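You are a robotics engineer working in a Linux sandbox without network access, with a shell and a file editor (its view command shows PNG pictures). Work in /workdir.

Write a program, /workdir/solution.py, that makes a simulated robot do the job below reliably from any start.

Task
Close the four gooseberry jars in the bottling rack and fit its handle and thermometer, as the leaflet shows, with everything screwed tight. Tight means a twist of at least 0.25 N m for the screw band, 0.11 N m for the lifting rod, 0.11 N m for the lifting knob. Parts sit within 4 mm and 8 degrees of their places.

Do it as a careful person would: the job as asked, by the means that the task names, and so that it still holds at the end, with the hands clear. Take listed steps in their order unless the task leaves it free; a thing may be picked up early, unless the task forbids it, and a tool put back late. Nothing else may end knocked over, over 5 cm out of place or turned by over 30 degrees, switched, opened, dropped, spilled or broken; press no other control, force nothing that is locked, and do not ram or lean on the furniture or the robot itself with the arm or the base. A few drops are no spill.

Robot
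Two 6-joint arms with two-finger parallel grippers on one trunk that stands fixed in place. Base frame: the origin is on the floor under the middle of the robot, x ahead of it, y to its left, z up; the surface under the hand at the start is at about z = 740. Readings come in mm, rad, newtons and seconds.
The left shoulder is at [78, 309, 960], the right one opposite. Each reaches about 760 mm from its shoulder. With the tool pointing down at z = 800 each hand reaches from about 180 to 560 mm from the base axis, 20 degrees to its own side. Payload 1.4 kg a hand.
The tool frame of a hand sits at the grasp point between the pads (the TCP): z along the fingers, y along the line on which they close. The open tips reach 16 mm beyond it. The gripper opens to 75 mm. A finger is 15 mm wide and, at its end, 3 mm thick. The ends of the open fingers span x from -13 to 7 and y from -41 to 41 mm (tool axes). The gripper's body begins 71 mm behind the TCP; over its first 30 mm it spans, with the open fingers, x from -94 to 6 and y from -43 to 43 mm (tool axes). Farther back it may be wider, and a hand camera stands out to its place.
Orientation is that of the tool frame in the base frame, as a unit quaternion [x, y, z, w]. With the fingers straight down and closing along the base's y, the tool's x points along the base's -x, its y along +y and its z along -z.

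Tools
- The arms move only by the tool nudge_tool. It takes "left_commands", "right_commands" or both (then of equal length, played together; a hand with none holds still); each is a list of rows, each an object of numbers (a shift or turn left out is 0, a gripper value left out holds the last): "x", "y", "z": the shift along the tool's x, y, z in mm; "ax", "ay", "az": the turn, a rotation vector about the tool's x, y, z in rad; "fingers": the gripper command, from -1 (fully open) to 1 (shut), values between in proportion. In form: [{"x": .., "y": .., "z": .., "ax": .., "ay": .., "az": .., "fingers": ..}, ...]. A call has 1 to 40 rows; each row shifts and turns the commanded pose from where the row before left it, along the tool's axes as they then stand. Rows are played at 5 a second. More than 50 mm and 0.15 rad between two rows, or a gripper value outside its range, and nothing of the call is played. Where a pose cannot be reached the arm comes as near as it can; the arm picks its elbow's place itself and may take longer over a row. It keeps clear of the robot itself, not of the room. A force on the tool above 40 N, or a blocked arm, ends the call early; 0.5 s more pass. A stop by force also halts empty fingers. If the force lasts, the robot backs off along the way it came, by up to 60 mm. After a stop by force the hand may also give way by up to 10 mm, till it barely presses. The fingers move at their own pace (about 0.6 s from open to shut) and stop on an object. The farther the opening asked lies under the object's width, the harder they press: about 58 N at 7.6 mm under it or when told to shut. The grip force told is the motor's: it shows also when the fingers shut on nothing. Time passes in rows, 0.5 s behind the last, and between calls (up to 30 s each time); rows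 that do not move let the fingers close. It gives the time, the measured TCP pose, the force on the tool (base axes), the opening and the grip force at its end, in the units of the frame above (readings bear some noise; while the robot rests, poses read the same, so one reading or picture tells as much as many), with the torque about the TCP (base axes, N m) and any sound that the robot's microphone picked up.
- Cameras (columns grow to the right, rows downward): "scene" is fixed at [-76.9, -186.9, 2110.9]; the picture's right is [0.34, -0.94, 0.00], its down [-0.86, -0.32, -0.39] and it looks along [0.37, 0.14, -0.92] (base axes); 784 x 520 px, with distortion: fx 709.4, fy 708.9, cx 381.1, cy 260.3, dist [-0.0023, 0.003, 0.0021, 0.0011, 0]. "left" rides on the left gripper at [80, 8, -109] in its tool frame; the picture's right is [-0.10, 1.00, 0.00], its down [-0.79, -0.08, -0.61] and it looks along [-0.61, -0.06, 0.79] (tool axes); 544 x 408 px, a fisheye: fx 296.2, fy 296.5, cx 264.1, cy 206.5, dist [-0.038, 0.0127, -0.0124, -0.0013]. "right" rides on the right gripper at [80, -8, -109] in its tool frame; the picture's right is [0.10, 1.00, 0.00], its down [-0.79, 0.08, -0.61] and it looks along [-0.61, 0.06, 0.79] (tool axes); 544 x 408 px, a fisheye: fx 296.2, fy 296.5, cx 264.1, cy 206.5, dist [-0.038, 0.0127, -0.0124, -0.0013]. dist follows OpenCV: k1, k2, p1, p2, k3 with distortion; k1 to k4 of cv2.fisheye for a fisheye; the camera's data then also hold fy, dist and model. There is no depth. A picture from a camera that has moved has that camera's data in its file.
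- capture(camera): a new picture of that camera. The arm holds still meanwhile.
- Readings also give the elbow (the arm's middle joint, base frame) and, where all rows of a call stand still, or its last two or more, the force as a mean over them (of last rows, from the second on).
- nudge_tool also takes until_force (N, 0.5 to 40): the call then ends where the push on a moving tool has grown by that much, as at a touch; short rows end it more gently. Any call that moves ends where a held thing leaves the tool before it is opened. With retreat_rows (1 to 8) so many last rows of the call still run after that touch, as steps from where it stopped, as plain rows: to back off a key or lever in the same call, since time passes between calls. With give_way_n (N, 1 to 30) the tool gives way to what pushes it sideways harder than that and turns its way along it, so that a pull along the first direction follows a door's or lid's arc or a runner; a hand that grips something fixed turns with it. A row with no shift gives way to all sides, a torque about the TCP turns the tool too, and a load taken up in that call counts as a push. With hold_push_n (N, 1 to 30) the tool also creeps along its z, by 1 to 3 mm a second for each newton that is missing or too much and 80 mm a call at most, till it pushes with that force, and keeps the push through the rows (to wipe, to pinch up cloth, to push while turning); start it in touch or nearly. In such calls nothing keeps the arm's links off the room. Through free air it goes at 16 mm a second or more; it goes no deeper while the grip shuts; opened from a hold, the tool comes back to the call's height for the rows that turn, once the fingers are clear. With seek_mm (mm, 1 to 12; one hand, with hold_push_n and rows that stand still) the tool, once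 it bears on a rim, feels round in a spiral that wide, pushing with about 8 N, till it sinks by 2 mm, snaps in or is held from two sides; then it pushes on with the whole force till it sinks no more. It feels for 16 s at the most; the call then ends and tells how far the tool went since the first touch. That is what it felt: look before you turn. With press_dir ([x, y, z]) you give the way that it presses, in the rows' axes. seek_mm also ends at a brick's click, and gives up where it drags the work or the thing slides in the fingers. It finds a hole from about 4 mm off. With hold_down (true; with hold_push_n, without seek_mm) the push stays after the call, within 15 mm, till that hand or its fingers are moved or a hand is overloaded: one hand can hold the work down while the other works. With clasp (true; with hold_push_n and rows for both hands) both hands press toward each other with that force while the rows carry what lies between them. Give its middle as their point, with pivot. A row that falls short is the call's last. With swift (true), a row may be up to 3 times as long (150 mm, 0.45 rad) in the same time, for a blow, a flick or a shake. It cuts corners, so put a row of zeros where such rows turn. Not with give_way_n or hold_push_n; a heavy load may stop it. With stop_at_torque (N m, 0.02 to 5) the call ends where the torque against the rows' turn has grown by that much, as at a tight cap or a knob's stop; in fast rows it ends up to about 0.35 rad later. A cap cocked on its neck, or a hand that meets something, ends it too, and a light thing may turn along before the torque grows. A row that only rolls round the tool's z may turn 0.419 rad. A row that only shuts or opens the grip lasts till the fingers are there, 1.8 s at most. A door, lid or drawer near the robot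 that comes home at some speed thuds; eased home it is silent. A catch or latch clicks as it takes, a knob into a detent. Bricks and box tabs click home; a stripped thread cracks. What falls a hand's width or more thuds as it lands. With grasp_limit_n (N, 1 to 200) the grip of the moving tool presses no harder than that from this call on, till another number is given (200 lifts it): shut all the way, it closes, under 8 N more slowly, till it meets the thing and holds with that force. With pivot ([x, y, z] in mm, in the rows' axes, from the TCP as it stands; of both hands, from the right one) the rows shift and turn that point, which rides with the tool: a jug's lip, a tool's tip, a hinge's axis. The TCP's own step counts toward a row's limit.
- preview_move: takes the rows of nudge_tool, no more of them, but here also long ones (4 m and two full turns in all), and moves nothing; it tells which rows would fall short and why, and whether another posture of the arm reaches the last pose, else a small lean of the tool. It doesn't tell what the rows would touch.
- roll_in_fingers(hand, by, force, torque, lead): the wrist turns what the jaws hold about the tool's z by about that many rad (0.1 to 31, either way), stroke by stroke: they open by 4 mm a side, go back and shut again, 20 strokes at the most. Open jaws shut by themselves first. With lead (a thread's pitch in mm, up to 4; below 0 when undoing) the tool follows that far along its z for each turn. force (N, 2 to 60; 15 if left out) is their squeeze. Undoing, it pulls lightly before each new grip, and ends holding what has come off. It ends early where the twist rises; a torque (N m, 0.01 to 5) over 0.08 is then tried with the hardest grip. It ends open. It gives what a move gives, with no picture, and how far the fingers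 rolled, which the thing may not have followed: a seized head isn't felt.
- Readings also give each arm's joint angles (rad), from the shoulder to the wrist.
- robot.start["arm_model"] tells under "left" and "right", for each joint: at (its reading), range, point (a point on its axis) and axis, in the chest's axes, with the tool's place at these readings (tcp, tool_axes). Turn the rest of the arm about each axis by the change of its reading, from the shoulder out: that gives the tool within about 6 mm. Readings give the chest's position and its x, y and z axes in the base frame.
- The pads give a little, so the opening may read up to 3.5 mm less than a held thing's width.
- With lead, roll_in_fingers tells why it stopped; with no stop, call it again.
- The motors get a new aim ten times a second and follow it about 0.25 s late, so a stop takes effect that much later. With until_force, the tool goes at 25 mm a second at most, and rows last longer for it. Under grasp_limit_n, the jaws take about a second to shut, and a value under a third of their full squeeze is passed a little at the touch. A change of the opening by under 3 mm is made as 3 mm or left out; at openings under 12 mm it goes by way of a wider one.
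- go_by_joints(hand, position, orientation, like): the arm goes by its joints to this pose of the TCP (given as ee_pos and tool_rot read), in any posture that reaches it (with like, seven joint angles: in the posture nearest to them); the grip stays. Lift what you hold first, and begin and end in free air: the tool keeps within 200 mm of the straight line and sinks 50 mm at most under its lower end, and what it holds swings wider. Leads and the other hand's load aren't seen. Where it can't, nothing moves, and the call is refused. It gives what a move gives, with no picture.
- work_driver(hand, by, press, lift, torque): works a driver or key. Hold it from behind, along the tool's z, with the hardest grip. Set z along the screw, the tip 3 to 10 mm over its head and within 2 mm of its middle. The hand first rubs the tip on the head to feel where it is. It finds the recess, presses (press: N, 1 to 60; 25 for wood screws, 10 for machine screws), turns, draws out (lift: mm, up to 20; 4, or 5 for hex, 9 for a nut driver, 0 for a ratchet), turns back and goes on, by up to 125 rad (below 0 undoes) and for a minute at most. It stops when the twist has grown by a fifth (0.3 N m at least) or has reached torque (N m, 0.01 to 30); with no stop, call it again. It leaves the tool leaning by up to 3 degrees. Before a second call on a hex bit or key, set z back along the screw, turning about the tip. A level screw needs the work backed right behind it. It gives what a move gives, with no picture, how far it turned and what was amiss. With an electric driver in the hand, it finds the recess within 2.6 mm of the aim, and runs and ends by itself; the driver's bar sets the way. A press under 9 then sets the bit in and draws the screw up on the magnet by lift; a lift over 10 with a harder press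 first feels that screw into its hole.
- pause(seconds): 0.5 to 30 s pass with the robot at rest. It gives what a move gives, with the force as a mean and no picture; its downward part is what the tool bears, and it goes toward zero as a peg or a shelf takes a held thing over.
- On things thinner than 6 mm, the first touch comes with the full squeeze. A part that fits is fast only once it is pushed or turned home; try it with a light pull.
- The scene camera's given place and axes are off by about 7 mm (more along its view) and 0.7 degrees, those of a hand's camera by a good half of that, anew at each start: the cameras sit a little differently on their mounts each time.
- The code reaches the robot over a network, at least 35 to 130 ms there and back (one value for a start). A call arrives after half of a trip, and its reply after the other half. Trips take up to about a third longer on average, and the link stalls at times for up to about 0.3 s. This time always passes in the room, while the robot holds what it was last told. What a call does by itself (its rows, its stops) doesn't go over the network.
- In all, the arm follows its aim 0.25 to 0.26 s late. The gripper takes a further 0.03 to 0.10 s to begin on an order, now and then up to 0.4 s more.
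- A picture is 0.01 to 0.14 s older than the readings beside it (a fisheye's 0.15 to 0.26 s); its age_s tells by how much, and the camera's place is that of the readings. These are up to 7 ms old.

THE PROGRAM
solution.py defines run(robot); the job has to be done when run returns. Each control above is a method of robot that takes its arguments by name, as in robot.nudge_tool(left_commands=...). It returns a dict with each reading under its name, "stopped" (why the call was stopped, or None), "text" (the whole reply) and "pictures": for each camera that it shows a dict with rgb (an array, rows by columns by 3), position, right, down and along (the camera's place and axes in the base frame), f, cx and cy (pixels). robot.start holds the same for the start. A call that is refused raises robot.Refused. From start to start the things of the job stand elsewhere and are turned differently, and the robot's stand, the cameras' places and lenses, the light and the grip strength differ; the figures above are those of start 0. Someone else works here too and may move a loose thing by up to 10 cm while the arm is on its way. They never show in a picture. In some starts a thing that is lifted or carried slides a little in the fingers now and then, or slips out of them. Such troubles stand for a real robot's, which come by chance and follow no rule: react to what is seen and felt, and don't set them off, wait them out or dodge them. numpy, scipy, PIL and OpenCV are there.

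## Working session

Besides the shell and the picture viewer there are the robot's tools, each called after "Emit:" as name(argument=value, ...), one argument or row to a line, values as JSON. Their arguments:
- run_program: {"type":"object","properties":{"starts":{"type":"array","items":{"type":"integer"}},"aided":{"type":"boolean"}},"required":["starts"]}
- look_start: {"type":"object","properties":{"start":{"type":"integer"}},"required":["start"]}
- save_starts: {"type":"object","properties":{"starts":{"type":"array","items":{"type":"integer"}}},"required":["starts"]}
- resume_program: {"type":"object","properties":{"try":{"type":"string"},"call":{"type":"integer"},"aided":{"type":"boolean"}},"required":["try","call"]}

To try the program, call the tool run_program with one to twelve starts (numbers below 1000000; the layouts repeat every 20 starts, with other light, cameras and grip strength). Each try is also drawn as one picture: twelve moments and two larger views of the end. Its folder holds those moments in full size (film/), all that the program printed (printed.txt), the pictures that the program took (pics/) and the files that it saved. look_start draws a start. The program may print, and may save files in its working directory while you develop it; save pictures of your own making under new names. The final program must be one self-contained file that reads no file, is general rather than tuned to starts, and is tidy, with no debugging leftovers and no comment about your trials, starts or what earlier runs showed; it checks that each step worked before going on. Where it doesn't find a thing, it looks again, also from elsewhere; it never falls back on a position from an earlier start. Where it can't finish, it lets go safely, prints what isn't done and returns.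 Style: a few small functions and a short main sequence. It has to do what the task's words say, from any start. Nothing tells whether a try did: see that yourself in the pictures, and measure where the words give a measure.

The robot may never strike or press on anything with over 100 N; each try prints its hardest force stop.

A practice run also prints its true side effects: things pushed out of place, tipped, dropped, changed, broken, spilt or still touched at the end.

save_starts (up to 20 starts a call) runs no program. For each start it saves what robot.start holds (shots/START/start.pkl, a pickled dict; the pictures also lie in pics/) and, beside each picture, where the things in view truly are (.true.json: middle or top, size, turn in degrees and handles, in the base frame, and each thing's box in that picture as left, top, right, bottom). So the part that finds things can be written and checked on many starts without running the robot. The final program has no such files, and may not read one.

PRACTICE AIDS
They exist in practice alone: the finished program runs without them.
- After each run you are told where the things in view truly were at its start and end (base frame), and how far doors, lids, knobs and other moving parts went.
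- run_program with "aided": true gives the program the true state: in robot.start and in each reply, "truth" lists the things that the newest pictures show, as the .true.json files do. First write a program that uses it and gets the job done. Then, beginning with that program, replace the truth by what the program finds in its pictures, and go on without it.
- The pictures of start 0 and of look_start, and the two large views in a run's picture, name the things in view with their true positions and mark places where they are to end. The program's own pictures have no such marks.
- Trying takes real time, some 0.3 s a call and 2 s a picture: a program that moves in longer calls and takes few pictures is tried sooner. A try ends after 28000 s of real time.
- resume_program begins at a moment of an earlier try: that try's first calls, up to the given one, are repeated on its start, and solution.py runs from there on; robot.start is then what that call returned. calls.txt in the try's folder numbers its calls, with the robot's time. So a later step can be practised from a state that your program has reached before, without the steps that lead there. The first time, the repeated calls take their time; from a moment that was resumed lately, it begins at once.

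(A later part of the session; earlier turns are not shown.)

```bash
cd /workdir; cat src/a_geo.py src/b_arm.py
```

```text
import copy
import functools
import itertools

import cv2
import numpy as np
from scipy.ndimage import maximum_filter
from scipy.optimize import least_squares
from scipy.spatial.transform import Rotation

TABLE = 740.0
UP = np.array([0.0, 0.0, 1.0])


class Trouble(Exception):
    """A step did not work."""


# ---------------------------------------------------------------- geometry

def unit(v):
    return v / (np.linalg.norm(v, axis=-1, keepdims=True) + 1e-12)


def turn(vector):
    """Rotation matrix of a rotation vector."""
    return cv2.Rodrigues(np.asarray(vector, float))[0]


def turn_of(matrix):
    """Rotation vector of a rotation matrix."""
    return Rotation.from_matrix(matrix[:3, :3]).as_rotvec()


def frame(place=(0, 0, 0), axes=np.eye(3)):
    """One pose or many, from places and axes."""
    pose = np.zeros(np.broadcast_shapes(np.shape(place)[:-1], np.shape(axes)[:-2]) + (4, 4))
    pose[..., :3, :3], pose[..., :3, 3], pose[..., 3, 3] = axes, place, 1
    return pose


def spin(degrees):
    return turn([0, 0, np.radians(degrees)])


def carry(pose, points):
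    return np.asarray(points, float) @ pose[:3, :3].T + pose[:3, 3]


def inverse(pose):
    return frame(-pose[:3, :3].T @ pose[:3, 3], pose[:3, :3].T)


def shifted(pose, by):
    return frame(pose[..., :3, 3] + by, pose[..., :3, :3])


def nudged(pose, step):
    """The pose shifted by step[:3] and turned about itself by step[3:], in base axes."""
    return frame(pose[:3, 3] + step[:3], turn(step[3:]) @ pose[:3, :3])


def gap(a, b):
    """The step that takes pose a to pose b."""
    return np.r_[b[:3, 3] - a[:3, 3], turn_of(b[:3, :3] @ a[:3, :3].T)]


def squared(axes):
    u, _, vt = np.linalg.svd(np.asarray(axes, float))
    return u @ vt


def heading(pose):
    return np.degrees(np.arctan2(pose[1, 0], pose[0, 0]))


def lean(pose):
    return np.degrees(np.arccos(np.clip(pose[2, 2], -1, 1)))


def wrapped(degrees, period=360):
    return (degrees + period / 2) % period - period / 2


def pointing(yaw, pitch=0.0):
    """Tool axes: fingers down, tipped forward by pitch, the whole turned by yaw (degrees)."""
    return spin(yaw) @ turn([0, -np.radians(pitch), 0]) @ np.diag([-1.0, 1.0, -1.0])


def compass(count, offset=0.0):
    """Level unit vectors all round."""
    angles = np.radians(offset) + np.arange(count) * 2 * np.pi / count
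    return np.c_[np.cos(angles), np.sin(angles), np.zeros(count)]


# ---------------------------------------------------------------- arms

JOINTS = [0, 1, 3, 4, 5, 6]
PLAY = np.radians([0.14, 0.02, 0.02, 0.02, 0.05, 0.02])
DRAG = np.array([1.5, 4, 2, 1.5, 1.5, 1.5]) * 1e-3
STILL = np.array([1.2, 1.5, 2.5, 4, 4, 4]) * 1e-3
ROW_KEYS = ("x", "y", "z", "ax", "ay", "az")
OPEN = 75.0

# A chain's errors: joint offsets, the camera's seat, the joints' give under weight, a shift of the whole.
ERROR_MEAN = np.r_[np.radians([0, -1.35, 0, 0, 0, 0]), np.zeros(6), np.radians([0.08, 0.09, 0.52, 0.62]), np.zeros(3)]
ERROR_SPREAD = np.r_[np.radians([0.6, 0.6, 0.6, 3, 2, 2.7]), [0.3] * 3, np.radians([0.22] * 3),
                     np.radians([0.02, 0.03, 0.06, 0.08]), [6.0] * 3]
TIPS = np.array([3.0, 0, 10])


def turns(axis, angles):
    """Rotation matrices about one axis."""
    cross = np.cross(np.eye(3), axis)
    angles = np.asarray(angles)[..., None, None]
    return np.eye(3) + np.sin(angles) * cross + (1 - np.cos(angles)) * (cross @ cross)


def angle_about(axis, a, b):
    return np.arctan2(np.cross(a, b) @ axis, (a * b).sum(-1) - (a @ axis) * (b @ axis))


def apply(matrices, vectors):
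    return (matrices @ vectors[..., None])[..., 0]


class Chain:
    """An arm's kinematics, as read and as they truly are."""

    def __init__(self, start, side):
        model, chest = start["arm_model"][side], np.array(start["chest position"])
        self.rest = np.array(model["at"])[JOINTS]
        self.low, self.high = np.array(model["range"])[JOINTS].T
        self.points = np.array(model["point"])[JOINTS] + chest
        self.axes = unit(np.array(model["axis"])[JOINTS])
        self.tool = frame(model["tcp"] + chest, squared(np.transpose(model["tool_axes"])))
        self.seat = self.mount = inverse(self.tool) @ camera_pose(start["pictures"][side])
        self.wrist = self.points[4] + self.axes[4] * ((self.points[5] - self.points[4]) @ self.axes[4])
        self.errors = ERROR_MEAN.copy()

    def links(self, angles):
        """Tool poses, and each joint's place and axis, for one or many postures."""
        axes, origin = np.eye(3), np.zeros(3)
        places, lines = [], []
        for j, (point, axis) in enumerate(zip(self.points, self.axes)):
            place = origin + axes @ point
            axes = axes @ turns(axis, angles[..., j] - self.rest[j])
            origin = place - axes @ point
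            places.append(origin + axes @ point)
            lines.append(axes @ axis)
        return frame(origin, axes) @ self.tool, np.stack(places, -2), np.stack(lines, -2)

    def solve(self, poses):
        """Joint angles for one or many tool poses, and how far they keep from their ends (below 0: out of reach)."""
        moved = poses @ inverse(self.tool)
        base, shoulder, elbow, hinge = self.points[:4]
        first, side, fifth, sixth = self.axes[[0, 1, 4, 5]]
        wrist = apply(moved[..., :3, :3], self.wrist) + moved[..., :3, 3]
        swing = angle_about(first, self.wrist - base, wrist - base)
        back = turns(first, -swing)
        wrist, axes = apply(back, wrist - base) + base, back @ moved[..., :3, :3]
        sway = np.arcsin(np.clip((axes @ sixth) @ side, -1, 1)) - np.arcsin(sixth @ side)
        sway = sway * np.sign(np.cross(fifth, sixth) @ side)
        pitch = angle_about(side, turns(fifth, sway) @ sixth, axes @ sixth)
        roll = angle_about(sixth, fifth, (turns(fifth, -sway) @ turns(side, -pitch) @ axes) @ fifth)
        span = wrist - turns(side, pitch) @ (self.wrist - hinge) - shoulder
        upper, fore = elbow - shoulder, hinge - elbow
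        cosine = ((span * span).sum(-1) - upper @ upper - fore @ fore) / (2 * np.sqrt((upper @ upper) * (fore @ fore)))
        bend = np.arccos(np.clip(cosine, -1, 1)) - angle_about(side, upper, fore)
        lift = angle_about(side, upper + turns(side, bend) @ fore, span)
        angles = self.rest + np.stack([swing, lift, bend, pitch - lift - bend, sway, roll], -1)
        angles = wrapped(angles - (self.low + self.high) / 2, 2 * np.pi) + (self.low + self.high) / 2
        room = np.minimum(angles - self.low, self.high - angles).min(-1)
        return angles, np.minimum(room, 5 * (0.985 - cosine))

    def twist(self, angles, errors):
        """How far the joints truly stand from their readings."""
        tool, places, lines = self.links(angles)
        centres = np.concatenate([(places[..., 1:3, :] + places[..., 2:4, :]) / 2, places[..., 4:, :],
                                  (tool @ [-40, 0, -110, 1])[..., None, :3]], -2)
        weights = np.array([15, 14, 4.5, 4, 8]) * 1e-3
        twist = np.zeros(angles.shape) + errors[:6]
        for j in range(1, 5):
            lever = weights[j - 1:] @ (centres[..., j - 1:, :] - places[..., j:j + 1, :])
            twist[..., j] += errors[11 + j] * (np.cross(UP, lever) * lines[..., j, :]).sum(-1)
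        return twist

    def shift(self, errors):
        """The readings are about right where the hand works, whatever the joints' offsets."""
        return errors[16:] + self.tool[:3, 3] - self.links(self.rest + self.twist(self.rest, errors))[0][:3, 3]

    def true_tool(self, angles, errors=None):
        errors = self.errors if errors is None else errors
        return shifted(self.links(angles + self.twist(angles, errors))[0], self.shift(errors))

    def true_mount(self, errors=None):
        return nudged(frame(TIPS), (self.errors if errors is None else errors)[6:12]) @ shifted(self.seat, -TIPS)

    def readings_for(self, poses):
        """The joint readings at which the tool truly has these poses, and the room left to the joints' ends."""
        angles = self.solve(shifted(poses, -self.shift(self.errors)))[0]
        angles = angles - self.twist(angles, self.errors)
        reached = np.abs(self.true_tool(angles) - poses)[..., :3, 3].max(-1) < 1
        return angles, np.where(reached, self.solve(self.links(angles)[0])[1], -1)


def line(start, end, step=30.0, swing=6.0):
    """Poses along a straight move, at most step mm and swing degrees apart."""
    whole = gap(start, end)
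    count = int(max(np.linalg.norm(whole[:3]) / step, np.degrees(np.linalg.norm(whole[3:])) / swing)) + 1
    return np.array([nudged(start, whole * (i + 1) / count) for i in range(count)])


def grip_command(width):
    return float(np.clip(1 - 2 * width / OPEN, -1, 1))


class Arm:
    """One arm, moved and read in true poses. Its aim leads the joints by their sag and their drag."""

    def __init__(self, robot, side):
        self.robot, self.side, self.chain = robot, side, Chain(robot.start, side)
        self.angles, self.slack, self.sag, self.way = self.chain.rest, np.zeros(6), np.zeros(6), np.zeros(6)
        self.load = self.hold = self.held = None
        self.note(robot.start)
        self.aim = self.read

    def note(self, reply):
        self.reply = reply
        self.width, self.force, self.torque, self.squeeze = (
            np.array(reply[f"{self.side}_{k}"]) for k in ("gripper_width", "contact_force", "ft_torque", "grasp_force"))
        self.note_pose(frame(reply[self.side + "_ee_pos"], Rotation.from_quat(reply[self.side + "_tool_rot"]).as_matrix()))

    def note_pose(self, read):
        self.read = read
        self.pass_by(self.chain.solve(read)[0])

    def pass_by(self, angles):
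        """Follow the play in the gears as the motors go to new angles."""
        self.slack = np.clip(self.slack - (angles - self.angles), -PLAY, PLAY)
        self.angles = angles

    @property
    def pose(self):
        return self.chain.true_tool(self.angles + self.slack)

    def send(self, rows, **options):
        """Play rows; where the robot has moved the aim itself, take the aim anew from the readings."""
        self.note(self.robot.nudge_tool(**{self.side + "_commands": rows}, **options))
        halted = bool(self.reply["stopped"]) or "out of reach" in self.reply["text"]
        if halted or {"hold_push_n", "give_way_n"} & set(options):
            self.aim = self.read
        return not halted

    def rows_to(self, goals):
        rows = []
        for goal in goals:
            for pose in line(self.aim, goal, 49, 8.4):
                step = inverse(self.aim) @ pose
                rows.append(dict(zip(ROW_KEYS, np.r_[step[:3, 3], turn_of(step)].tolist())))
                self.aim = pose
        return rows

    def follow_angles(self, postures, width=None, rest=0, **options):
        """Go through postures, a row each; False if the robot stopped short."""
        aims = []
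        for last, posture in zip([self.angles + self.slack, *postures], postures):
            self.way = np.where(np.abs(posture - last) > STILL, np.sign(posture - last), self.way)
            aims.append(posture + self.sag + self.way * (DRAG + PLAY))
        rows = self.rows_to(self.chain.links(np.array(aims))[0]) + [{"x": 0.0} for _ in range(rest)]
        if width is not None:
            rows[0]["fingers"] = grip_command(width)
        for angles in postures[:-1] if np.abs(postures[-1] - self.angles).max() > 0.1 else ():
            self.pass_by(angles)
        return all(self.send(rows[i:i + 40], **options) for i in range(0, len(rows), 40))

    def postures(self, poses):
        angles, room = self.chain.readings_for(np.asarray(poses))
        if room.min() < -0.02:
            raise Trouble(f"the {self.side} hand cannot reach {np.round(poses[-1][:3, 3])}")
        return angles

    def follow(self, poses, **options):
        return self.follow_angles(self.postures(poses), **options)

    def glide(self, pose, step=30.0, **options):
        """Move in a straight line."""
        return self.follow(line(self.pose, pose, step), **options)

    def swing_path(self, start, end):
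        """Postures from one to another, easing in and out."""
        poses = self.chain.links(np.linspace(start, end, 5))[0]
        steps = np.array([gap(a, b) for a, b in zip(poses, poses[1:])])
        count = int(max(np.linalg.norm(steps[:, :3], axis=1).sum() / 36, np.linalg.norm(steps[:, 3:], axis=1).sum() / 0.115)) + 2
        pace = np.minimum(np.minimum(np.arange(count) + 0.6, count - 0.4 - np.arange(count)), 1.5)
        return start + np.cumsum(pace)[:, None] / pace.sum() * (end - start)

    def swing(self, pose, **options):
        """Move by the joints."""
        return self.follow_angles(self.swing_path(self.angles, self.postures([pose])[0]), **options)

    def trim(self):
        """In free air: learn the sag from how far the joints trail their aim."""
        trail = self.chain.solve(self.aim)[0] - self.angles - self.slack - self.way * (DRAG + PLAY)
        self.sag = np.clip((self.sag + trail) / 2, -0.03, 0.03)

    def settle(self, pose, within=0.7, tries=5):
        """Correct the aim till the hand rests at a pose in free air; small errors of the wrist are left to the big joints."""
        for _ in range(tries):
            miss = gap(self.pose, pose)
            if np.linalg.norm(miss[:3]) < within and np.linalg.norm(miss[3:]) < 0.015:
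                break
            self.trim()
            now = self.angles + self.slack
            tool, places, lines = self.chain.links(now)
            sweep = np.cross(lines, tool[:3, 3] - places).T
            move = self.postures([pose])[0] - now
            spared = np.where(np.abs(move[3:]) < 0.006, move[3:], 0)
            self.follow_angles([now + move + np.r_[np.linalg.solve(sweep[:, :3], sweep[:, 3:] @ spared), -spared]], rest=1)

    def lower(self, poses):
        """Go through poses in free air and correct the aim at each: joints that are on the move follow best."""
        for pose in poses:
            self.trim()
            self.glide(pose, step=7, rest=1)
        self.trim()

    def shape(self, width=OPEN):
        """Points over the hand and what it holds."""
        return np.vstack([hand_shape(self.width), carry(self.held, self.load.kind.hull)]) if self.load else hand_shape(width)

    def grip(self, width, **options):
        """Set the fingers and wait for them."""
        self.send([{"fingers": grip_command(width)}, {"x": 0.0}], **options)

    def look(self):
        picture = self.robot.capture(camera=self.side)["pictures"][self.side]
        self.note_pose(camera_pose(picture) @ inverse(self.chain.mount))
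        view = View(picture, self.chain, self.angles + self.slack)
        hide_hand(view, self.width)
        return view
```

```bash
cd /workdir; cat src/c_view.py src/c_hand.py src/d_rack.py
```

```text
# ---------------------------------------------------------------- pictures

BRIGHT = np.array([1, 1, 1.0]) / 3
WARM = np.array([1, 0, -1.0]) / 2


def camera_pose(picture):
    return frame(picture["position"], squared(np.transpose([picture[k] for k in ("right", "down", "along")])))


class View:
    """A hand camera's picture with its lens, its pose and the pixels that the hand leaves free."""

    def __init__(self, picture, chain, angles):
        self.chain, self.angles, self.dist = chain, angles, picture["dist"]
        self.focal = np.array([picture["f"], picture["fy"]])
        self.centre = np.array([picture["cx"], picture["cy"]])
        self.rgb = cv2.GaussianBlur(np.float32(picture["rgb"]), (0, 0), 0.6)
        rows, columns = np.indices(self.rgb.shape[:2])
        self.free = np.uint8(np.hypot(columns - self.centre[0], rows - self.centre[1]) < 0.98 * self.focal[0])
        self.place()

    def place(self):
        """Take the pose from the arm's errors as they are known now."""
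        self.tool = self.chain.true_tool(self.angles)
        self.pose = self.tool @ self.chain.true_mount()

    @property
    def eye(self):
        return self.pose[:3, 3]

    def grain(self):
        return grain(self.rgb, 1) * self.free[..., None]

    def bend(self, angle):
        """The fisheye's factor on an angle."""
        return np.polyval([*self.dist[::-1], 1], angle * angle)

    def pixels(self, points):
        local = (np.asarray(points, float) - self.eye) @ self.pose[:3, :3]
        off = np.hypot(local[..., 0], local[..., 1]) + 1e-9
        angle = np.minimum(np.arctan2(off, local[..., 2]), 1.3)
        return local[..., :2] * (angle * self.bend(angle) / off)[..., None] * self.focal + self.centre

    def rays(self, pixels):
        flat = (np.asarray(pixels, float) - self.centre) / self.focal
        angle = seen = np.linalg.norm(flat, axis=-1, keepdims=True)
        for _ in range(8):
            angle = np.minimum(seen / self.bend(angle), 1.3)
        return np.concatenate([unit(flat) * np.sin(angle), np.cos(angle)], -1) @ self.pose[:3, :3].T

    def ground(self, pixels, height):
        rays = self.rays(pixels)
        return self.eye + rays * (height - self.eye[2]) / rays[..., 2:]

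    def shows(self, pixels):
        return sample(self.free, pixels, cv2.INTER_NEAREST) > 0

    def colours(self, pixels):
        return sample(self.rgb, pixels)


def sample(image, pixels, method=cv2.INTER_LINEAR):
    pixels = np.float32(pixels)
    flat = pixels.reshape(-1, 2)
    grid = np.resize(flat, (len(flat) // 1024 + 1, 1024, 2))
    values = cv2.remap(image, grid, None, method).reshape(-1, *image.shape[2:])
    return values[:len(flat)].reshape(pixels.shape[:-1] + image.shape[2:])


class Edges:
    """Points on a thing's visible edges, in its own frame.

    Each has the edge's direction, a direction that leads across it, and the change of colour that way
    (zeros where any change will do)."""

    def __init__(self, points, along, across, change):
        self.points = np.reshape(points, (-1, 3)).astype(float)
        self.along, self.across, self.change = (np.broadcast_to(a, self.points.shape) for a in (along, across, change))

    def fields(self):
        return self.points, self.along, self.across, self.change

    def __getitem__(self, chosen):
        return Edges(*(a[chosen] for a in self.fields()))

    def __add__(self, other):
        return Edges(*(np.vstack(pair) for pair in zip(self.fields(), other.fields())))

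    def drawn(self, view, pose):
        """Pixels and unit normals in a view."""
        pixels, along, across = view.pixels(carry(pose, [self.points, self.points + 0.3 * self.along,
                                                         self.points + 0.3 * self.across]))
        normals = unit((along - pixels)[:, ::-1] * [1, -1])
        return pixels, normals * np.where(((across - pixels) * normals).sum(1) < 0, -1, 1)[:, None]


def segment(start, end, across, change, count):
    shares = (np.arange(count)[:, None] + 0.5) / count
    return Edges(start + shares * (end - start), unit(end - start), across, change)


def step_sizes(steps, change):
    """How much of the expected change there is in some steps of colour."""
    return np.where(change.any(-1), np.einsum("...i,...i", steps, change), np.sqrt(np.einsum("...i,...i", steps, steps) / 3))


def steps_across(view, pixels, normals, change, reach):
    """For each edge point, the size of the colour step at half-pixel offsets along its normal."""
    offsets = np.arange(-reach - 1, reach + 1.01, 0.5)
    line = pixels[:, None] + offsets[:, None] * normals[:, None]
    sideways = (normals[:, ::-1] * [1, -1])[:, None]
    profile = sum(view.colours(line + k * sideways) for k in (-1, 0, 1)) / 3
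    sizes = step_sizes(profile[:, 2:] - profile[:, :-2], change[:, None])
    return offsets[1:-1], sizes * view.shows(line[:, 1:-1])


def find_edges(view, pose, edges, reach):
    """The edges that the view can show, where it has them, their normals and their strength."""
    pixels, normals = edges.drawn(view, pose)
    shown = view.shows(pixels)
    edges, pixels, normals = edges[shown], pixels[shown], normals[shown]
    offsets, sizes = steps_across(view, pixels, normals, edges.change, reach)
    left, middle, right = sizes[:, :-2], sizes[:, 1:-1], sizes[:, 2:]
    peaks = middle * ((middle >= left) & (middle >= right))
    best = np.argmax(np.sqrt(np.maximum(peaks, 0)) * np.exp(-0.5 * (offsets[1:-1] / reach) ** 2), 1)
    a, b, c, strength = (v[np.arange(len(best)), best] for v in (left, middle, right, peaks))
    offset = offsets[best + 1] + 0.5 * np.clip(0.5 * (a - c) / np.minimum(a - 2 * b + c, -1e-6), -1, 1)
    return edges, pixels + offset[:, None] * normals, normals, np.clip((strength - 1.5) / 4, 0, 1)


class Fit:
    """A pose fitted to edges, with the share of them that it meets and its information matrix."""

    def __init__(self, pose, share, count, information):
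        self.pose, self.share, self.count, self.information = pose, share, count, information


def fit_pose(views, pose, outline, spread, reaches=(6, 4, 3, 2, 2), pivot=(0, 0, 0)):
    """Move a pose till the outline lies on the views' edges; spread is its prior about the pivot (mm and degrees, base axes)."""
    prior = pose = pose @ frame(pivot)
    stiffness = 1 / (np.r_[spread[:3], np.radians(spread[3:])] + 1e-6) ** 2
    probes = np.diag([0.1, 0.1, 0.1, 0.002, 0.002, 0.002])
    back = inverse(frame(pivot))
    for reach in reaches:
        found = [(v, *find_edges(v, pose @ back, outline(carry(inverse(pose @ back), v.eye)), reach)) for v in views]
        trust = np.concatenate([f[4] for f in found])

        def misses(at):
            return np.concatenate([((v.pixels(carry(at @ back, e.points)) - px) * n).sum(1) for v, e, px, n, _ in found])

        miss = misses(pose)
        slope = np.array([(misses(nudged(pose, p)) - miss) / p.sum() for p in probes])
        for _ in range(3):
            weights = trust / (1 + (miss / (0.25 * reach + 0.1)) ** 2) ** 2
            information = (slope * weights) @ slope.T
            step = np.linalg.solve(information + np.diag(stiffness), stiffness * gap(pose, prior) - slope @ (weights * miss))
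            pose = nudged(pose, step)
            miss = misses(pose)
    met = trust * (np.abs(miss) < 0.8)
    return Fit(pose @ back, met.sum() / max(len(met), 1), met.sum(), information)


# ---------------------------------------------------------------- the hand's shape

# Slices of a finger: z, the x of its slanted edge, its thickness. Its straight edge is at x = 6.
FINGER = np.array([[15.5, -4.2, 2.6], [8, -11.5, 4], [0, -19, 5.4], [-11, -29, 7.4], [-20, -37.5, 11.3], [-30, -47, 15.5],
                   [-40, -60, 19.7], [-52, -92, 23], [-66, -94, 24]])


def finger_slices(width, side):
    """Corners of each slice of one finger, in the tool's frame."""
    return np.array([[[x, side * (width / 2 + y), z] for x in (6, back) for y in (0, thick)] for z, back, thick in FINGER])


def block(xs, ys, zs):
    return np.array(list(itertools.product(xs, ys, zs)), float)


def hand_shape(width):
    """Points over the fingers, the gripper's body, the camera and the wrist, in the tool's frame."""
    fingers = np.concatenate([finger_slices(width, side) for side in (-1, 1)]).reshape(-1, 2, 2, 3)
    between = [fingers[:, 0] + share * (fingers[:, 1] - fingers[:, 0]) for share in np.linspace(0, 1, 5)]
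    camera = block(*[(-15, 0, 15)] * 3) @ turn([0, -0.66, 0]).T + [80, 0, -109]
    return np.vstack([np.reshape(between, (-1, 3)), block(range(-94, 7, 20), range(-50, 51, 20), [-64]),
                      camera + [0, 8, 0], camera - [0, 8, 0], block([25, 45], [-10, 10], [-112]),
                      block([-90, -44, 0], [-42, 0, 42], [-90, -120, -160, -200, -240])])


def hand_points(poses, shape):
    return shape @ np.swapaxes(poses[..., :3, :3], -1, -2) + poses[..., None, :3, 3]


def hide(view, points, margin):
    """Take the hull of some points out of the view's free pixels."""
    hull = cv2.convexHull(np.int32(np.round(view.pixels(points))))
    cv2.fillConvexPoly(view.free, hull, 0)
    cv2.polylines(view.free, [hull], True, 0, 2 * margin)


def hide_hand(view, width):
    for side in (-1, 1):
        slices = carry(view.tool, finger_slices(width, side))
        for index in range(len(slices) - 1):
            hide(view, slices[index:index + 2].reshape(-1, 3), 3 + index // 2)
    for y in range(-50, 50, 20):
        hide(view, carry(view.tool, block([-94, 6], [y, y + 20], [-63, -80, -100, -130])), 6)


def finger_outline(eye):
    """The open fingers' silhouette."""
    corners = np.array([[6, 16, -31.6], [6, 7.4, -11], [6, 2.6, 15.5], [6, 0, 15.5], [-4.2, 0, 15.6], [-46, 0, -30]])
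    sides = [(0, 1, 0, 10), (0, 1, 0, 14), (0, 0, 1, 3), (0, -1, 0, 4), (0, -1, 0, 24)]
    edges = [segment(*(corners[i:i + 2] + [0, OPEN / 2, 0]) * mirror, np.multiply(side[:3], mirror), BRIGHT, side[3])
             for mirror in ([1, 1, 1], [1, -1, 1]) for i, side in enumerate(sides)]
    return sum(edges[1:], edges[0])


def seat_camera(chain, views):
    """Work out how the camera sits on the hand from where the fingers show in all its views."""
    view = copy.copy(views[0])
    view.rgb, view.pose, view.free = np.median([v.rgb for v in views], 0), chain.mount, np.ones_like(view.free)
    shifts = table_grid(2, 0, (0, 0), (24, 24))[..., :2].reshape(-1, 2)
    shift = shifts[edge_score(view, np.eye(4), finger_outline(None), shifts, 2).argmax()]
    start = frame(view.ground(view.pixels(TIPS) + shift, TIPS[2]) - TIPS)
    fit = fit_pose([view], start, finger_outline, [4, 4, 4, 0.3, 0.3, 0.3], (8, 6, 4, 3, 2, 2), pivot=view.eye)
    if fit.share < 0.6:
        raise Trouble("a camera does not see its fingers")
    chain.seat = inverse(fit.pose) @ chain.mount
    return fit


# ---------------------------------------------------------------- the rack

POCKETS = 47.25 * np.array([[1, -1, 0], [1, 1, 0], [-1, -1, 0], [-1, 1, 0]])
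SLEEVE = np.array([75.4, 0, 0])
RIM = 27.9


def circle(centre, radius, change, count=32):
    out = compass(count)
    return Edges(centre + radius * out, np.cross(UP, out), out, change)


def hexagon(centre, apothem, change, count=6):
    out = np.repeat(compass(6, 30), count, 0)
    along = np.cross(UP, out)
    spots = np.tile(np.linspace(-0.42, 0.42, count), 6)[:, None] * apothem
    return Edges(centre + apothem * out + spots * along, along, out, change)


def facing(edges, eye):
    return (unit(eye - edges.points) * edges.across).sum(1)


def rack_outline(eye, filled=()):
    """The pockets' rims and the plate's sides, less what the pockets, the sleeve and jars in them hide."""
    out = np.repeat(compass(4), 20, 0)
    along = np.cross(UP, out)
    plate = Edges(out * [89.75, 87.75, 0] + np.tile(np.linspace(-62, 62, 20), 4)[:, None] * along + 6.3 * UP, along, out, WARM)
    edges = plate[facing(plate, eye) < 0]
    for index, pocket in enumerate(POCKETS):
        outer, inner = hexagon(pocket + RIM * UP, 30.15, -BRIGHT), hexagon(pocket + RIM * UP, 26.95, BRIGHT)
        edges += outer[facing(outer, eye) > 0.15]
        if index not in filled:
            edges += inner[facing(inner, eye) < -0.15]
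    sight = unit(eye - edges.points)
    heights = np.arange(9, 100, 3.0)
    passing = edges.points[:, None] + sight[:, None] * ((heights - edges.points[:, 2:]) / sight[:, 2:])[..., None]
    blocked = (np.linalg.norm((passing - SLEEVE)[..., :2], axis=2) < 12) & (heights < 52)
    for index, pocket in enumerate(POCKETS):
        inside = ((passing - pocket) @ compass(6, 30).T).max(2)
        blocked |= (inside < 32) & (heights < RIM) | (inside < 28) & (index in filled)
    return edges[~(blocked & (heights > edges.points[:, 2:] + 1.5)).any(1)]


def blueness(rgb):
    return (rgb[..., 2] - rgb[..., 0]) / (rgb[..., 2] + rgb[..., 0] + 20)


def table_grid(step, height, near=(450, 0), half=(300, 650)):
    x, y = np.meshgrid(*(np.arange(c - h, c + h + 1e-6, step) for c, h in zip(near[:2], half)), indexing="ij")
    return np.stack([x, y, np.full(x.shape, float(height))], -1)


def disc_mean(image, radius):
    kernel = np.float32(np.hypot(*np.ogrid[-int(radius):int(radius) + 1, -int(radius):int(radius) + 1]) <= radius)
    return cv2.filter2D(np.float32(image), -1, kernel / kernel.sum())


def rack_guess(view):
    """The place on the table that is bluest against its surroundings, and how plainly."""
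    grid = table_grid(4, TABLE + 14, (460, 0), (220, 400))
    pixels = view.pixels(grid)
    blue = blueness(view.colours(pixels))
    blue = np.minimum(np.where(view.shows(pixels), blue, np.median(blue[view.shows(pixels)])), 0.2)
    inner = disc_mean(blue, 22)
    score = inner - (disc_mean(blue, 34) * 34 ** 2 - disc_mean(blue, 27) * 27 ** 2) / (34 ** 2 - 27 ** 2)
    score += disc_mean(blue > 0.1, 22) / 4
    return score.max(), frame([*grid.reshape(-1, 3)[score.argmax(), :2], TABLE])


def edge_score(view, pose, edges, shifts, reach):
    """How well the edges are met when their picture is shifted by each of some pixel offsets."""
    pixels, normals = edges.drawn(view, pose)
    moved = pixels + shifts[:, None]
    steps = step_sizes(view.colours(moved + reach * normals) - view.colours(moved - reach * normals), edges.change)
    return (np.tanh(steps / 15) * view.shows(moved)).mean(1)


def spot_rack(view, guess, doubt, yaws=(0,), scales=(1,), outline=rack_outline):
    """The rack's pose as one view has it; the guess may be off by doubt pixels."""
    loose = [30, 30, 30, 6, 6, 6]
    shifts = table_grid(2, 0, (0, 0), (doubt, doubt))[..., :2].reshape(-1, 2)
    trials = []
    for yaw in yaws:
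        for scale in scales:
            pose = frame(view.eye + scale * (guess[:3, 3] - view.eye), spin(yaw) @ guess[:3, :3])
            scores = edge_score(view, pose, outline(carry(inverse(pose), view.eye)), shifts, 1.5)
            ray = view.rays(view.pixels(pose[:3, 3]) + shifts[scores.argmax()])
            swing = turn(np.cross(unit(pose[:3, 3] - view.eye), ray))
            trials.append((scores.max(), frame(view.eye + swing @ (pose[:3, 3] - view.eye), swing @ pose[:3, :3])))
    trials.sort(key=lambda trial: -trial[0])
    fits = [fit_pose([view], pose, outline, loose, (6, 5, 4, 3, 2, 2)) for _, pose in trials[:3]]
    return max(fits, key=lambda fit: fit.count)


# ---------------------------------------------------------------- calibration

class Sighting:
    """The rack's pose in a hand camera's frame, with the joint angles at the time."""

    def __init__(self, view, fit):
        self.angles, self.local = view.angles, inverse(view.pose) @ fit.pose
        noise = np.linalg.inv(fit.information * 4 + 1e-6 * np.eye(6)) + np.diag(np.r_[[0.3] * 3, np.radians([0.07] * 3)] ** 2)
        self.whiten = np.linalg.cholesky(np.linalg.inv(noise)).T


def calibrate(sightings, rack):
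    """Set the chains' errors so that all sightings (a list for each chain) show one level rack; returns its pose."""
    def unpack(x):
        return frame([x[0], x[1], TABLE], spin(x[2])), ERROR_MEAN + ERROR_SPREAD * x[3:].reshape(len(sightings), -1)

    def misses(x):
        rack, errors = unpack(x)
        result = [x[3:]]
        for (chain, seen), error in zip(sightings.items(), errors):
            racks = chain.true_tool(np.array([s.angles for s in seen]), error) @ chain.true_mount(error) @ [s.local for s in seen]
            steps = np.c_[racks[:, :3, 3] - rack[:3, 3], Rotation.from_matrix(racks[:, :3, :3] @ rack[:3, :3].T).as_rotvec()]
            steps = apply(np.array([s.whiten for s in seen]), steps)
            result.append((steps / (1 + (steps ** 2).sum(1, keepdims=True) / 15) ** 0.3).ravel())
        return np.concatenate(result)

    guess = np.r_[rack[:2, 3], heading(rack), np.ravel([(chain.errors - ERROR_MEAN) / ERROR_SPREAD for chain in sightings])]
    rack, errors = unpack(least_squares(misses, guess, ftol=1e-4, max_nfev=20).x)
    for chain, error in zip(sightings, errors):
        chain.errors = error
    return rack


def aimed(arm, target, axes, distance, above=-16.0):
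    """The tool pose with these axes whose camera sees a point at that distance, so many degrees off its middle."""
    mount = arm.chain.true_mount()
    sight = mount[:3, :3] @ [0, np.sin(np.radians(above)), np.cos(np.radians(above))]
    return frame(target - apply(axes, mount[:3, 3] + distance * sight), axes)


def bearing(arm, place):
    return np.degrees(np.arctan2(*(place[:2] - arm.chain.points[0, :2])[::-1]))


def rack_stations(arm, rack, floor):
    """Reachable poses over the floor height that see the rack from many sides, the most unlike ones first."""
    poses = []
    for tip, roll, sway, distance in itertools.product(range(-30, 41, 10), range(-100, 101, 20), (-20, 0, 20), range(220, 421, 40)):
        axes = spin(bearing(arm, rack[:3, 3])) @ turn(np.radians([sway, -tip, 0])) @ pointing(roll)
        poses.append(aimed(arm, rack[:3, 3] + 15 * UP, axes, distance, -20))
    poses = np.array(poses)
    angles, room = arm.chain.readings_for(poses)
    sight = rack[:3, 3] - (poses @ arm.chain.mount)[:, :3, 3]
    good = (room > 0.15) & (hand_points(poses, hand_shape(OPEN))[..., 2].min(1) > floor) & (unit(sight)[:, 2] < -0.7) & (poses[:, 0, 3] < 560)
    poses, angles, cost = poses[good], angles[good], np.linalg.norm(sight[good], axis=1) / 150
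    chosen = [np.argmin(cost + np.abs(angles[:, 5]) + np.abs(angles[:, 4] - np.pi / 2))]
    while len(chosen) < min(12, len(poses)):
        apart = np.linalg.norm((angles[:, None] - angles[chosen]) * [2, 1.5, 1.5, 1.5, 1.5, 0.7], axis=2).min(1)
        chosen.append(np.argmax(apart - 0.5 * cost))
    return poses[chosen]


def sight_rack(view, guess, *search):
    """A list with the view's sighting of the rack, if it has a good one."""
    fit = spot_rack(view, guess, *search)
    return [Sighting(view, fit)] if fit.share > 0.6 and fit.count > 60 else []


def first_sighting(views):
    """Find the rack in the views that show most of it."""
    for (_, guess), view in sorted(((rack_guess(view), view) for view in views), key=lambda pair: -pair[0][0]):
        for seen in sight_rack(view, guess, 30, range(-40, 41, 5), (0.96, 1.04)):
            return seen, view.pose @ seen.local
    raise Trouble("the rack is not to be seen")


def learn_arm(arm, views, sightings):
    """Work out the arm's errors from its views and from looks at the rack in many postures; returns the rack's pose."""
    seat_camera(arm.chain, views)
    for view in views:
        view.place()
    first, rack = first_sighting(views)
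    seen = sightings[arm.chain] = [first]
    rack = calibrate(sightings, rack)
    for pose in rack_stations(arm, rack, TABLE + 185):
        if len(seen) < 9 and arm.chain.readings_for(pose)[1] > 0.03 and arm.swing(pose, rest=2):
            views.append(arm.look())
            seen += sight_rack(views[-1], rack, 16 if len(seen) > 2 else 36, (0,) if len(seen) > 2 else (-4, 0, 4))
            rack = calibrate(sightings, rack)
    if len(seen) < 5:
        raise Trouble(f"the {arm.side} camera does not find the rack")
    for view in views:
        view.place()
        if not any(view.angles is s.angles for s in seen) and view.shows(view.pixels(carry(rack, POCKETS))).all():
            seen += sight_rack(view, rack, 8)
    return calibrate(sightings, rack)
```

```bash
cd /workdir; cat src/e_parts.py src/f_find.py src/g_plan.py
```

```text
# ---------------------------------------------------------------- the parts' shapes

ANY = np.zeros(3)
RED = np.array([1, -1, 0.0]) / 1.4


class Kind:
    """A part as a stack of cylinders (radius, bottom, top), with its tint against wood and other marked edges."""

    def __init__(self, name, stack, **traits):
        self.name, self.stack = name, np.array(stack, float)
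        self.tint, self.marks = ANY, None
        vars(self).update(traits, bulk=np.array(traits.get("bulk", stack), float))
        self.hull = np.vstack([radius * compass(12) + z * UP for radius, *ends in self.bulk for z in ends])
        self.size = len(self.outline(np.array([100, 0, 200])).points)

    def crosses(self, points, rays):
        """Whether rays from points run into the stack."""
        radius, bottom, top = self.stack.T[:, :, None]
        square, half = (rays[:, :2] ** 2).sum(1) + 1e-9, (points * rays)[:, :2].sum(1)
        root = half ** 2 - square * ((points[:, :2] ** 2).sum(1) - (radius - 0.1) ** 2)
        side = (-half + np.sqrt(np.maximum(root, 0)) * [[[-1]], [[1]]]) / square
        ends = (np.array([bottom + 0.1, top - 0.1]) - points[:, 2]) / (rays[:, 2] + 1e-9)
        return (np.minimum(side[1], ends.max(0)) > np.maximum(np.maximum(side[0], ends.min(0)), 0) + 1e-6).any(0)

    def outline(self, eye):
        """The edges that show from an eye (in the part's frame)."""
        rows = []
        for radius, bottom, top in self.stack:
            out = compass(int(radius * 1.6) + 8)
            rows += [np.hstack([radius * out + z * UP, np.cross(UP, out), out + up * UP]) for z, up in ((bottom, -1), (top, 1))]
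            graze = np.arccos(min(radius / (np.hypot(*eye[:2]) + 1e-9), 1))
            for angle in np.arctan2(eye[1], eye[0]) + np.array([-graze, graze]):
                out = np.array([np.cos(angle), np.sin(angle), 0])
                rows += [np.r_[radius * out + z * UP, UP, out] for z in np.arange(bottom + 2, top - 1, 4 / np.sin(graze + 0.01))]
        points, along, across = np.split(np.vstack(rows), 3, 1)
        sight = unit(eye - points)
        edges = Edges(points, along, across, -self.tint * ~self.crosses(points, -sight)[:, None])[~self.crosses(points, sight)]
        return edges + self.marks(eye) if self.marks else edges


def opening(radius, height, change, side=1):
    """Marks for a hole in a part's top (side 1) or bottom (side -1)."""
    edges = circle(height * UP, radius, change, int(radius * 1.6) + 8)
    return lambda eye: edges[:None if side * (eye[2] - height) > 15 else 0]


def flats(eye):
    """Marks for the jar's six sides."""
    edges = hexagon(0 * UP, 26, ANY) + hexagon(48 * UP, 26, ANY)
    edges = edges[facing(edges, eye) > 0]
    out = np.repeat(compass(6), 8, 0)
    corners = Edges(30 * out + np.tile(np.linspace(4, 44, 8), 6)[:, None] * UP, UP, np.cross(UP, out), ANY)
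    return edges + corners[(unit(eye * [1, 1, 0]) * out).sum(1) > -0.45]


def neck(eye):
    """Marks for the jar's neck."""
    aside = unit(np.cross(UP, eye))
    sides = [segment(21.7 * out + 55 * UP, 21.7 * out + 68 * UP, out, ANY, 4) for out in (aside, -aside)]
    return sum(sides, circle(68.5 * UP, 21.7, ANY, 44))


JAR = Kind("jar", [(22, 3, 47.5), (12.4, 47.5, 60.5)], tint=-RED, marks=neck, bulk=[(28, 0, 48), (21.7, 48, 73)],
           count=4, middle=30, leans=(0, 17, 84))
RING = Kind("ring", [(21.9, 0, 3.5)], tint=RED, marks=opening(16.7, 3.5, RED), count=4, middle=2, leans=(0,))
LID = Kind("lid", [(21.0, 7, 11), (11.8, 11, 22)], tint=-RED, bulk=[(12.5, 0, 7), (21.5, 7, 11), (12, 11, 22)],
           count=4, middle=12, leans=(0, 25))
BAND = Kind("band", [(25.5, 0, 19.5)], marks=opening(14.7, 20.5, BRIGHT), count=4, middle=15, leans=(0, 15))
THERMOMETER = Kind("thermometer", [(6.5, 0, 123), (8.5, 123, 143)], count=1, middle=133, leans=(0,))
ROD = Kind("rod", [(8, 0, 14), (6, 14, 87), (10, 87, 109), (3.8, 109, 121)], count=1, middle=112, leans=(0,))
KNOB = Kind("knob", [(10.5, 0, 16), (18.2, 16, 26)], marks=opening(4.2, 0, BRIGHT, -1),
            bulk=[(10.5, 0, 15), (18.4, 15, 26), (9, 26, 32)], count=1, middle=18, leans=(0, 180, 75))
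KINDS = (JAR, RING, LID, BAND, THERMOMETER, ROD, KNOB)

FLATS = Kind("flats", [(22, 3, 47.5)], marks=flats)
HOLDER = Kind("holder", [(17, 0, 31)], middle=15)
PUCK = Kind("puck", [(19.5, -12, 0), (16, 0, 4)], middle=0)
POCKET = Kind("pocket", [(33, 0, RIM)], middle=14)
TUBE = Kind("sleeve", [(10, 6, 50)], marks=opening(7, 50, BRIGHT), middle=50)
STUD = Kind("stud", [(8, 6, 17), (4, 17, 31)], middle=31)


# ---------------------------------------------------------------- finding the parts

def doubled(directions):
    x, y = np.moveaxis(directions, -1, 0)
    return np.stack([x * x - y * y, 2 * x * y], -1)


def grain(colours, sharpness=0):
    """The direction of the edges in a picture as a doubled angle, up to 1 in size."""
    slopes = np.stack([cv2.Sobel(np.log(colours + 20), -1, 1 - k, k) / 8 for k in (0, 1)], 3)
    angles = doubled(slopes).sum(2)
    size = np.linalg.norm(angles, axis=2) + 1e-9
    return angles * ((size / maximum_filter(size, 3)) ** sharpness / (size + 0.0015))[..., None]


def hues(view, pixels):
    """How much redder and how much bluer than the view's wood some pixels are."""
    wood = view.pixels(table_grid(20, TABLE, view.eye * [0, 1, 0] + [480, 0, 0], (150, 200)))
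    ratios = [np.log(view.colours(p) + 12) @ np.float32([[1, 0], [-1, -1], [0, 1]]) for p in (pixels, wood[view.shows(wood)])]
    return np.moveaxis(ratios[0] - np.median(ratios[1], 0), -1, 0) if len(ratios[1]) else np.zeros((2, *pixels.shape[:-1]))


def roundness(view, pixels):
    return grain(view.colours(pixels))


def greenness(view, pixels):
    red, blue = hues(view, pixels)
    return (np.clip((-red - 0.45 * blue - 0.08) / 0.15, 0, 1) * (red > -0.24))[..., None]


def redness(view, pixels):
    return np.clip(hues(view, pixels)[0] - 0.4, 0, 0.5)[..., None]


def places(views, cue, height, inner, outer):
    """Places at a height where the views agree on a cue between two radii, the plainest first."""
    grid = table_grid(2, TABLE + height, (470, 0), (270, 680))
    total, weight = 0, 0.3
    for view in views:
        pixels = view.pixels(grid)
        trust = cv2.erode(np.float32(view.shows(pixels)), None) * (300 / np.linalg.norm(grid - view.eye, axis=2)) ** 3
        total, weight = total + trust[..., None] * cue(view, pixels), weight + trust
    around = table_grid(2, 0, (0, 0), (outer, outer))[..., 1::-1]
    radius = np.linalg.norm(around, axis=2, keepdims=True)
    kernel = (radius >= inner) * (radius <= outer) / (radius + 4)
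    kernel = kernel / kernel.sum() * (doubled(unit(around)) if cue is roundness else 1)
    score = sum(cv2.filter2D(total[..., k] / weight, -1, kernel[..., k]) for k in range(total.shape[2]))
    peaks = (score == maximum_filter(score, outer + 1)) & (score > 0.01)
    return sorted(zip(score[peaks], grid[peaks]), key=lambda peak: -peak[0])[:60]


def tint_at(views, place):
    """How much redder and bluer a place is than what lies around it."""
    rings = [place + np.vstack([r * compass(24) for r in radii]) for radii in ((7, 13, 17, 19), (36, 46, 56))]
    return np.mean([hues(v, v.pixels(rings[0])).mean(1) - np.median(hues(v, v.pixels(rings[1])), 1) for v in views], 0)


def nearest_views(views, place, count):
    around = place + 25 * compass(6)
    showing = [view for view in views if view.shows(view.pixels(around)).sum() > 4]
    return sorted(showing, key=lambda view: np.linalg.norm(view.eye - place))[:count]


def slide(views, kind, pose, shifts=np.zeros((1, 3)), every=1):
    """How well the views show a part at a pose, for each of some shifts; a view may be 2 mm out."""
    total = 0
    for view in views:
        edges = kind.outline(carry(inverse(pose), view.eye))[::every]
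        middle = carry(pose, edges.points.mean(0))
        pitch = max(view.focal[0] / np.linalg.norm(middle - view.eye), 0.8)
        moves = (view.pixels(middle + shifts) - view.pixels(middle)) / pitch
        half = np.ceil(np.abs(moves).max(0)) + 2
        grid = table_grid(1, 0, (0, 0), half)[..., :2]
        pixels, normals = edges.drawn(view, pose)
        met = (sample(view.grain, pixels + pitch * grid[:, :, None]) * doubled(normals)).sum(3)
        scores = (met - 0.12 * view.shows(pixels)).sum(2) * every / kind.size
        total = total + sample(np.float32(maximum_filter(scores, 3)), (moves + half)[:, ::-1])
    return total / max(len(views), 1)


def attitudes(lean):
    """Ways to stand or lie with this lean."""
    return [turn(np.radians(lean) * axis) for axis in compass(1 if lean % 180 == 0 else 16 if 45 < lean < 135 else 6)]


def resting(kind, axes, place, level):
    """The part's pose with its blob over a place and its lowest point on a level."""
    pose = frame(place - axes @ (kind.middle * UP), axes)
    return shifted(pose, (level - carry(pose, kind.hull)[:, 2].min()) * UP)


SHIFTS = block(np.arange(-14, 15, 2), np.arange(-14, 15, 2), np.arange(-12, 17, 2))


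def best_match(views, kind, poses):
    """The best score and pose of a part near any of some poses."""
    trials = []
    for pose in poses:
        scores = slide(views, kind, pose, SHIFTS, 2) + np.zeros(len(SHIFTS))
        trials.append((scores.max(), shifted(pose, SHIFTS[scores.argmax()])))
    best = sorted(trials, key=lambda trial: -trial[0])[:4]
    poses = [fit_pose(views, pose, kind.outline, [4, 4, 4, 8, 8, 8], (5, 4, 3, 2), kind.middle * UP).pose for _, pose in best]
    return max(((np.max(slide(views, kind, pose)), pose) for pose in poses), key=lambda trial: trial[0])


def match(views, kind, place, leans):
    """The best score and pose of a part that rests on the table near a place."""
    return best_match(views, kind, [resting(kind, axes, place, TABLE + 8) for lean in leans for axes in attitudes(lean)])


class Thing:
    def __init__(self, kind, pose):
        self.kind, self.pose = kind, pose

    @property
    def place(self):
        return carry(self.pose, self.kind.middle * UP)

    @property
    def top(self):
        return carry(self.pose, self.kind.hull)[:, 2].max()

    def covers(self, points):
        """How far points are outside the part (below 0: inside)."""
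        local = carry(inverse(self.pose), points)[..., None, :]
        radius, bottom, top = self.kind.bulk.T
        out, over = np.hypot(local[..., 0], local[..., 1]) - radius, np.abs(local[..., 2] - (bottom + top) / 2) - (top - bottom) / 2
        return (np.hypot(np.maximum(out, 0), np.maximum(over, 0)) + np.minimum(np.maximum(out, over), 0)).min(-1)


LOW = (roundness, 24, 8, 28)
SEARCHES = {  # where to look, how many places to try, and the limits of the tint there
    RING: (LOW, 6, (0.05, -0.2), (1, 1)),
    LID: (LOW, 6, (-1, -0.12), (-0.07, 1)),
    BAND: (LOW, 7, (-0.1, -1), (1, 0.08)),
    JAR: ((greenness, 35, 0, 24), 6, (-1, -1), (0.15, 0.03)),
    THERMOMETER: ((redness, 143, 0, 10), 2, (-9, -9), (9, 9)),
    ROD: ((roundness, 118, 3, 12), 6, (-9, -9), (9, 9)),
    KNOB: (LOW, 10, (-0.08, -0.4), (0.3, 0.12))}


def find_things(views, rack, wanted, taken):
    """The wanted number of each kind, as far as the views show them away from the rack and from places taken."""
    maps, things = functools.cache(lambda cue: places(views, *cue)), []

    def vacant(place):
        near = [np.hypot(*(place - other.place)[:2]) < other.kind.bulk[:, 0].max() + 12 for other in things + taken]
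        return np.abs(carry(inverse(rack), place)[:2]).max() > 88 and not any(near)

    for kind, (cue, tries, low, high) in SEARCHES.items():
        trials = []
        for strength, place in maps(cue) if wanted[kind] else []:
            near = nearest_views(views, place, 8) if len(trials) < tries and vacant(place) else []
            if near and np.all((low < tint_at(near, place)) & (tint_at(near, place) < high)):
                score, pose = match(near[:6], kind, place, kind.leans)
                trials.append((score + strength / 2, pose))
        found = 0
        for _, pose in sorted(trials, key=lambda trial: -trial[0]):
            thing = Thing(kind, pose)
            if found < wanted[kind] and vacant(thing.place):
                things.append(thing)
                found += 1
        if kind is THERMOMETER:
            taken = taken + [Thing(HOLDER, thing.pose) for thing in things if thing.kind is kind]
    return things


# ---------------------------------------------------------------- grasps and free ways

PAD = (1, 0, 11)
BOARD = TABLE + 10


class Hold:
    """A way to grip a part: the point of its axis at a height comes to lie at a point of the tool (pad)."""

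    def __init__(self, height, width, force, opening, pitches=range(-20, 61, 5), pad=PAD, step=7.5):
        self.height, self.width, self.force, self.opening, self.pad = height, width, force, opening, np.array(pad, float)
        self.pitches, self.yaws = np.array(pitches), np.arange(0, 360, step)
        axes = np.array([[pointing(yaw, pitch) for yaw in self.yaws] for pitch in pitches])
        self.grasps = frame(height * UP - axes @ self.pad, axes)


STEEP = range(120, 201, 10)
ACROSS = Hold(2, 43.9, 9, 56, pad=(-2, 0, 7))
WALL = Hold(0.5, 5.4, 10, 22, pad=(3, -19.3, 15))
HOLDS = {  # the first one serves to fit the part
    JAR: [Hold(33, 51.7, 30, 72, step=60), Hold(60, 43.2, 200, 66, range(-60, 71, 10))],
    RING: [WALL],
    LID: [Hold(18.5, 23.5, 20, 37), Hold(1, 25, 20, 38, STEEP)],
    BAND: [Hold(15, 51, 25, 70), Hold(5, 51, 25, 70, STEEP)],
    THERMOMETER: [Hold(131, 16.5, 30, 34), Hold(85, 12.6, 30, 30, range(-90, 91, 10))],
    ROD: [Hold(96, 19.5, 30, 38), Hold(60, 11.6, 30, 30, range(-90, 91, 10))],
    KNOB: [Hold(18.5, 36.7, 25, 56), Hold(5, 20.7, 30, 38, range(100, 201, 10))]}


def clearance(poses, shape, things):
    """How far a shape (points in the tool's frame) keeps from things and from the boards in each pose, up to 40 mm."""
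    points = hand_points(poses, shape)
    gaps = np.minimum(points[..., 2] - np.where(shape[:, 2] > -5, TABLE - 6, BOARD), 40)
    for thing in things:
        hull = carry(thing.pose, thing.kind.hull)
        near = ((points > hull.min(0) - 40) & (points < hull.max(0) + 40)).all(-1)
        gaps[near] = np.minimum(gaps[near], thing.covers(points[near]))
    return (gaps - 3 * (shape[:, 2] < -30)).min(-1)


def strain(arm, poses, shape, things, rise=0, spare=12):
    """How awkward tool poses are: near the joints' ends, near things, or leaning; inf where they will not do."""
    angles, room = arm.chain.readings_for(poses)
    room = np.minimum(room, arm.chain.readings_for(shifted(poses, rise * UP))[1] + 0.02) if rise else room
    clear = np.zeros(room.shape)
    clear[room > 0.03] = clearance(poses[room > 0.03], shape, things)
    cost = (6 * np.maximum(0.4 - room, 0) + 3 * np.maximum(1 - clear / spare, 0) ** 2 + 2 * np.arccos(-poses[..., 2, 2].clip(-1, 1)) ** 2
            + 0.3 * angles[..., 5] ** 2 + 0.5 * (angles[..., 4] - np.pi / 2) ** 2)
    return np.where(clear > spare / 6, cost, np.inf)


def reachable(arm, pose):
    """The pose, drawn in toward the shoulder as far as it has to be."""
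    poses = shifted(pose, np.arange(0, 240, 3)[:, None] * unit((arm.chain.points[0] - pose[:3, 3]) * [1, 1, 0]))
    return poses[np.argmax(arm.chain.readings_for(poses)[1] > 0.03)]


def over(pose, height):
    """A tool pose drawn back upward, in the plane between its fingers, by one height or by many."""
    return shifted(pose, np.multiply.outer(height, unit(UP - pose[2, 1] * pose[:3, 1])))


def ways(arm, goal):
    """Lists of postures that lead to a goal: the direct one, then ever higher ones."""
    start, end = arm.pose, arm.postures([goal])[0]
    yield arm.swing_path(arm.angles, end)
    for level in np.arange(min(start[2, 3], goal[2, 3]) + 25, TABLE + 330, 25):
        first, last = (reachable(arm, over(pose, level - pose[2, 3])) if pose[2, 3] < level - 5 else pose for pose in (start, goal))
        rise, fall = arm.postures(line(start, first, 25)), arm.postures([last, *line(last, goal, 20)])
        yield np.vstack([rise, arm.swing_path(rise[-1], fall[0]), fall[1:]])


def travel(scene, arm, goal, width=None, **options):
    """Take the hand and what it holds to a pose, by the lowest way that keeps clear."""
    shape = np.vstack([hand_shape(arm.width), arm.shape(width or OPEN)])
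    things = [thing for thing in scene.things if thing is not arm.load]
    best = None
    for path in ways(arm, reachable(arm, goal)):
        steps = np.vstack([arm.angles, path])
        poses = arm.chain.true_tool(np.vstack([steps, (steps[1:] + steps[:-1]) / 2]))
        clear = clearance(poses, shape, things)
        needs = [clear[end] - 2 + 0.1 * np.linalg.norm(poses[:, :3, 3] - poses[end, :3, 3], axis=1) for end in (0, len(path))]
        lack = (np.minimum(np.minimum(*needs), 22) - clear).max()
        best = min(best or (np.inf,), (lack, path), key=lambda way: way[0])
        if lack < 0:
            break
    if not arm.follow_angles(best[1], width=width, **options):
        raise Trouble(f"the {arm.side} hand was stopped on its way")


class Leg:
    """An arm's best way to take a part from one pose to another in a hold."""

    def __init__(self, arm, hold, end, takes, puts):
        self.arm, self.hold, self.end = arm, hold, end
        costs = takes.min(1) + puts.min(1)
        self.cost, self.grasp = costs.min(), hold.grasps[costs.argmin(), takes[costs.argmin()].argmin()]


def strains(scene, arm, hold, pose, thing, rise):
    """The strain of each of a hold's grasps, with the part at a pose."""
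    return strain(arm, pose @ hold.grasps, hand_shape(hold.opening), scene.around(Thing(thing.kind, pose), thing), rise)


def direct_leg(scene, thing, pose, seat):
    hold, rise = HOLDS[thing.kind][0], seat.fitting.depth + 6
    return cheapest(Leg(arm, hold, seat.pose, strains(scene, arm, hold, pose, thing, 0.7 * rise),
                        strains(scene, arm, hold, seat.pose, thing, rise)) for arm in scene.arms)


def cheapest(legs):
    return min(legs, key=lambda leg: leg.cost)


def free_spots(scene, thing, near, half, step, spare):
    """Places on the table with that much room to all other things."""
    spots = table_grid(step, TABLE + 15, near, (half, half)).reshape(-1, 3)
    room = np.min([other.covers(spots) for other in scene.things if other is not thing], 0)
    return spots[(room > spare) & (spots[:, 0] > 270) & (spots[:, 0] < 580) & (np.abs(spots[:, 1]) < 480)] - 5 * UP


def relay_leg(scene, thing, seat):
    """A first leg to a place on the table from which the part can be taken on to its seat."""
    spots = sorted(free_spots(scene, thing, (420, 0), 480, 30, 55), key=lambda spot: np.linalg.norm(spot - thing.place))
    takes = {(arm, hold): strains(scene, arm, hold, thing.pose, thing, 15) for arm in scene.arms for hold in HOLDS[thing.kind]}
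    legs = []
    for end in frame(spots[::len(spots) // 16 + 1]):
        onward = direct_leg(scene, thing, end, seat).cost + np.linalg.norm(end[:3, 3] - thing.place) / 300
        legs += [Leg(arm, hold, end, costs + onward, strains(scene, arm, hold, end, thing, 25))
                 for (arm, hold), costs in takes.items() if costs.min() + onward < np.inf]
    return legs
```

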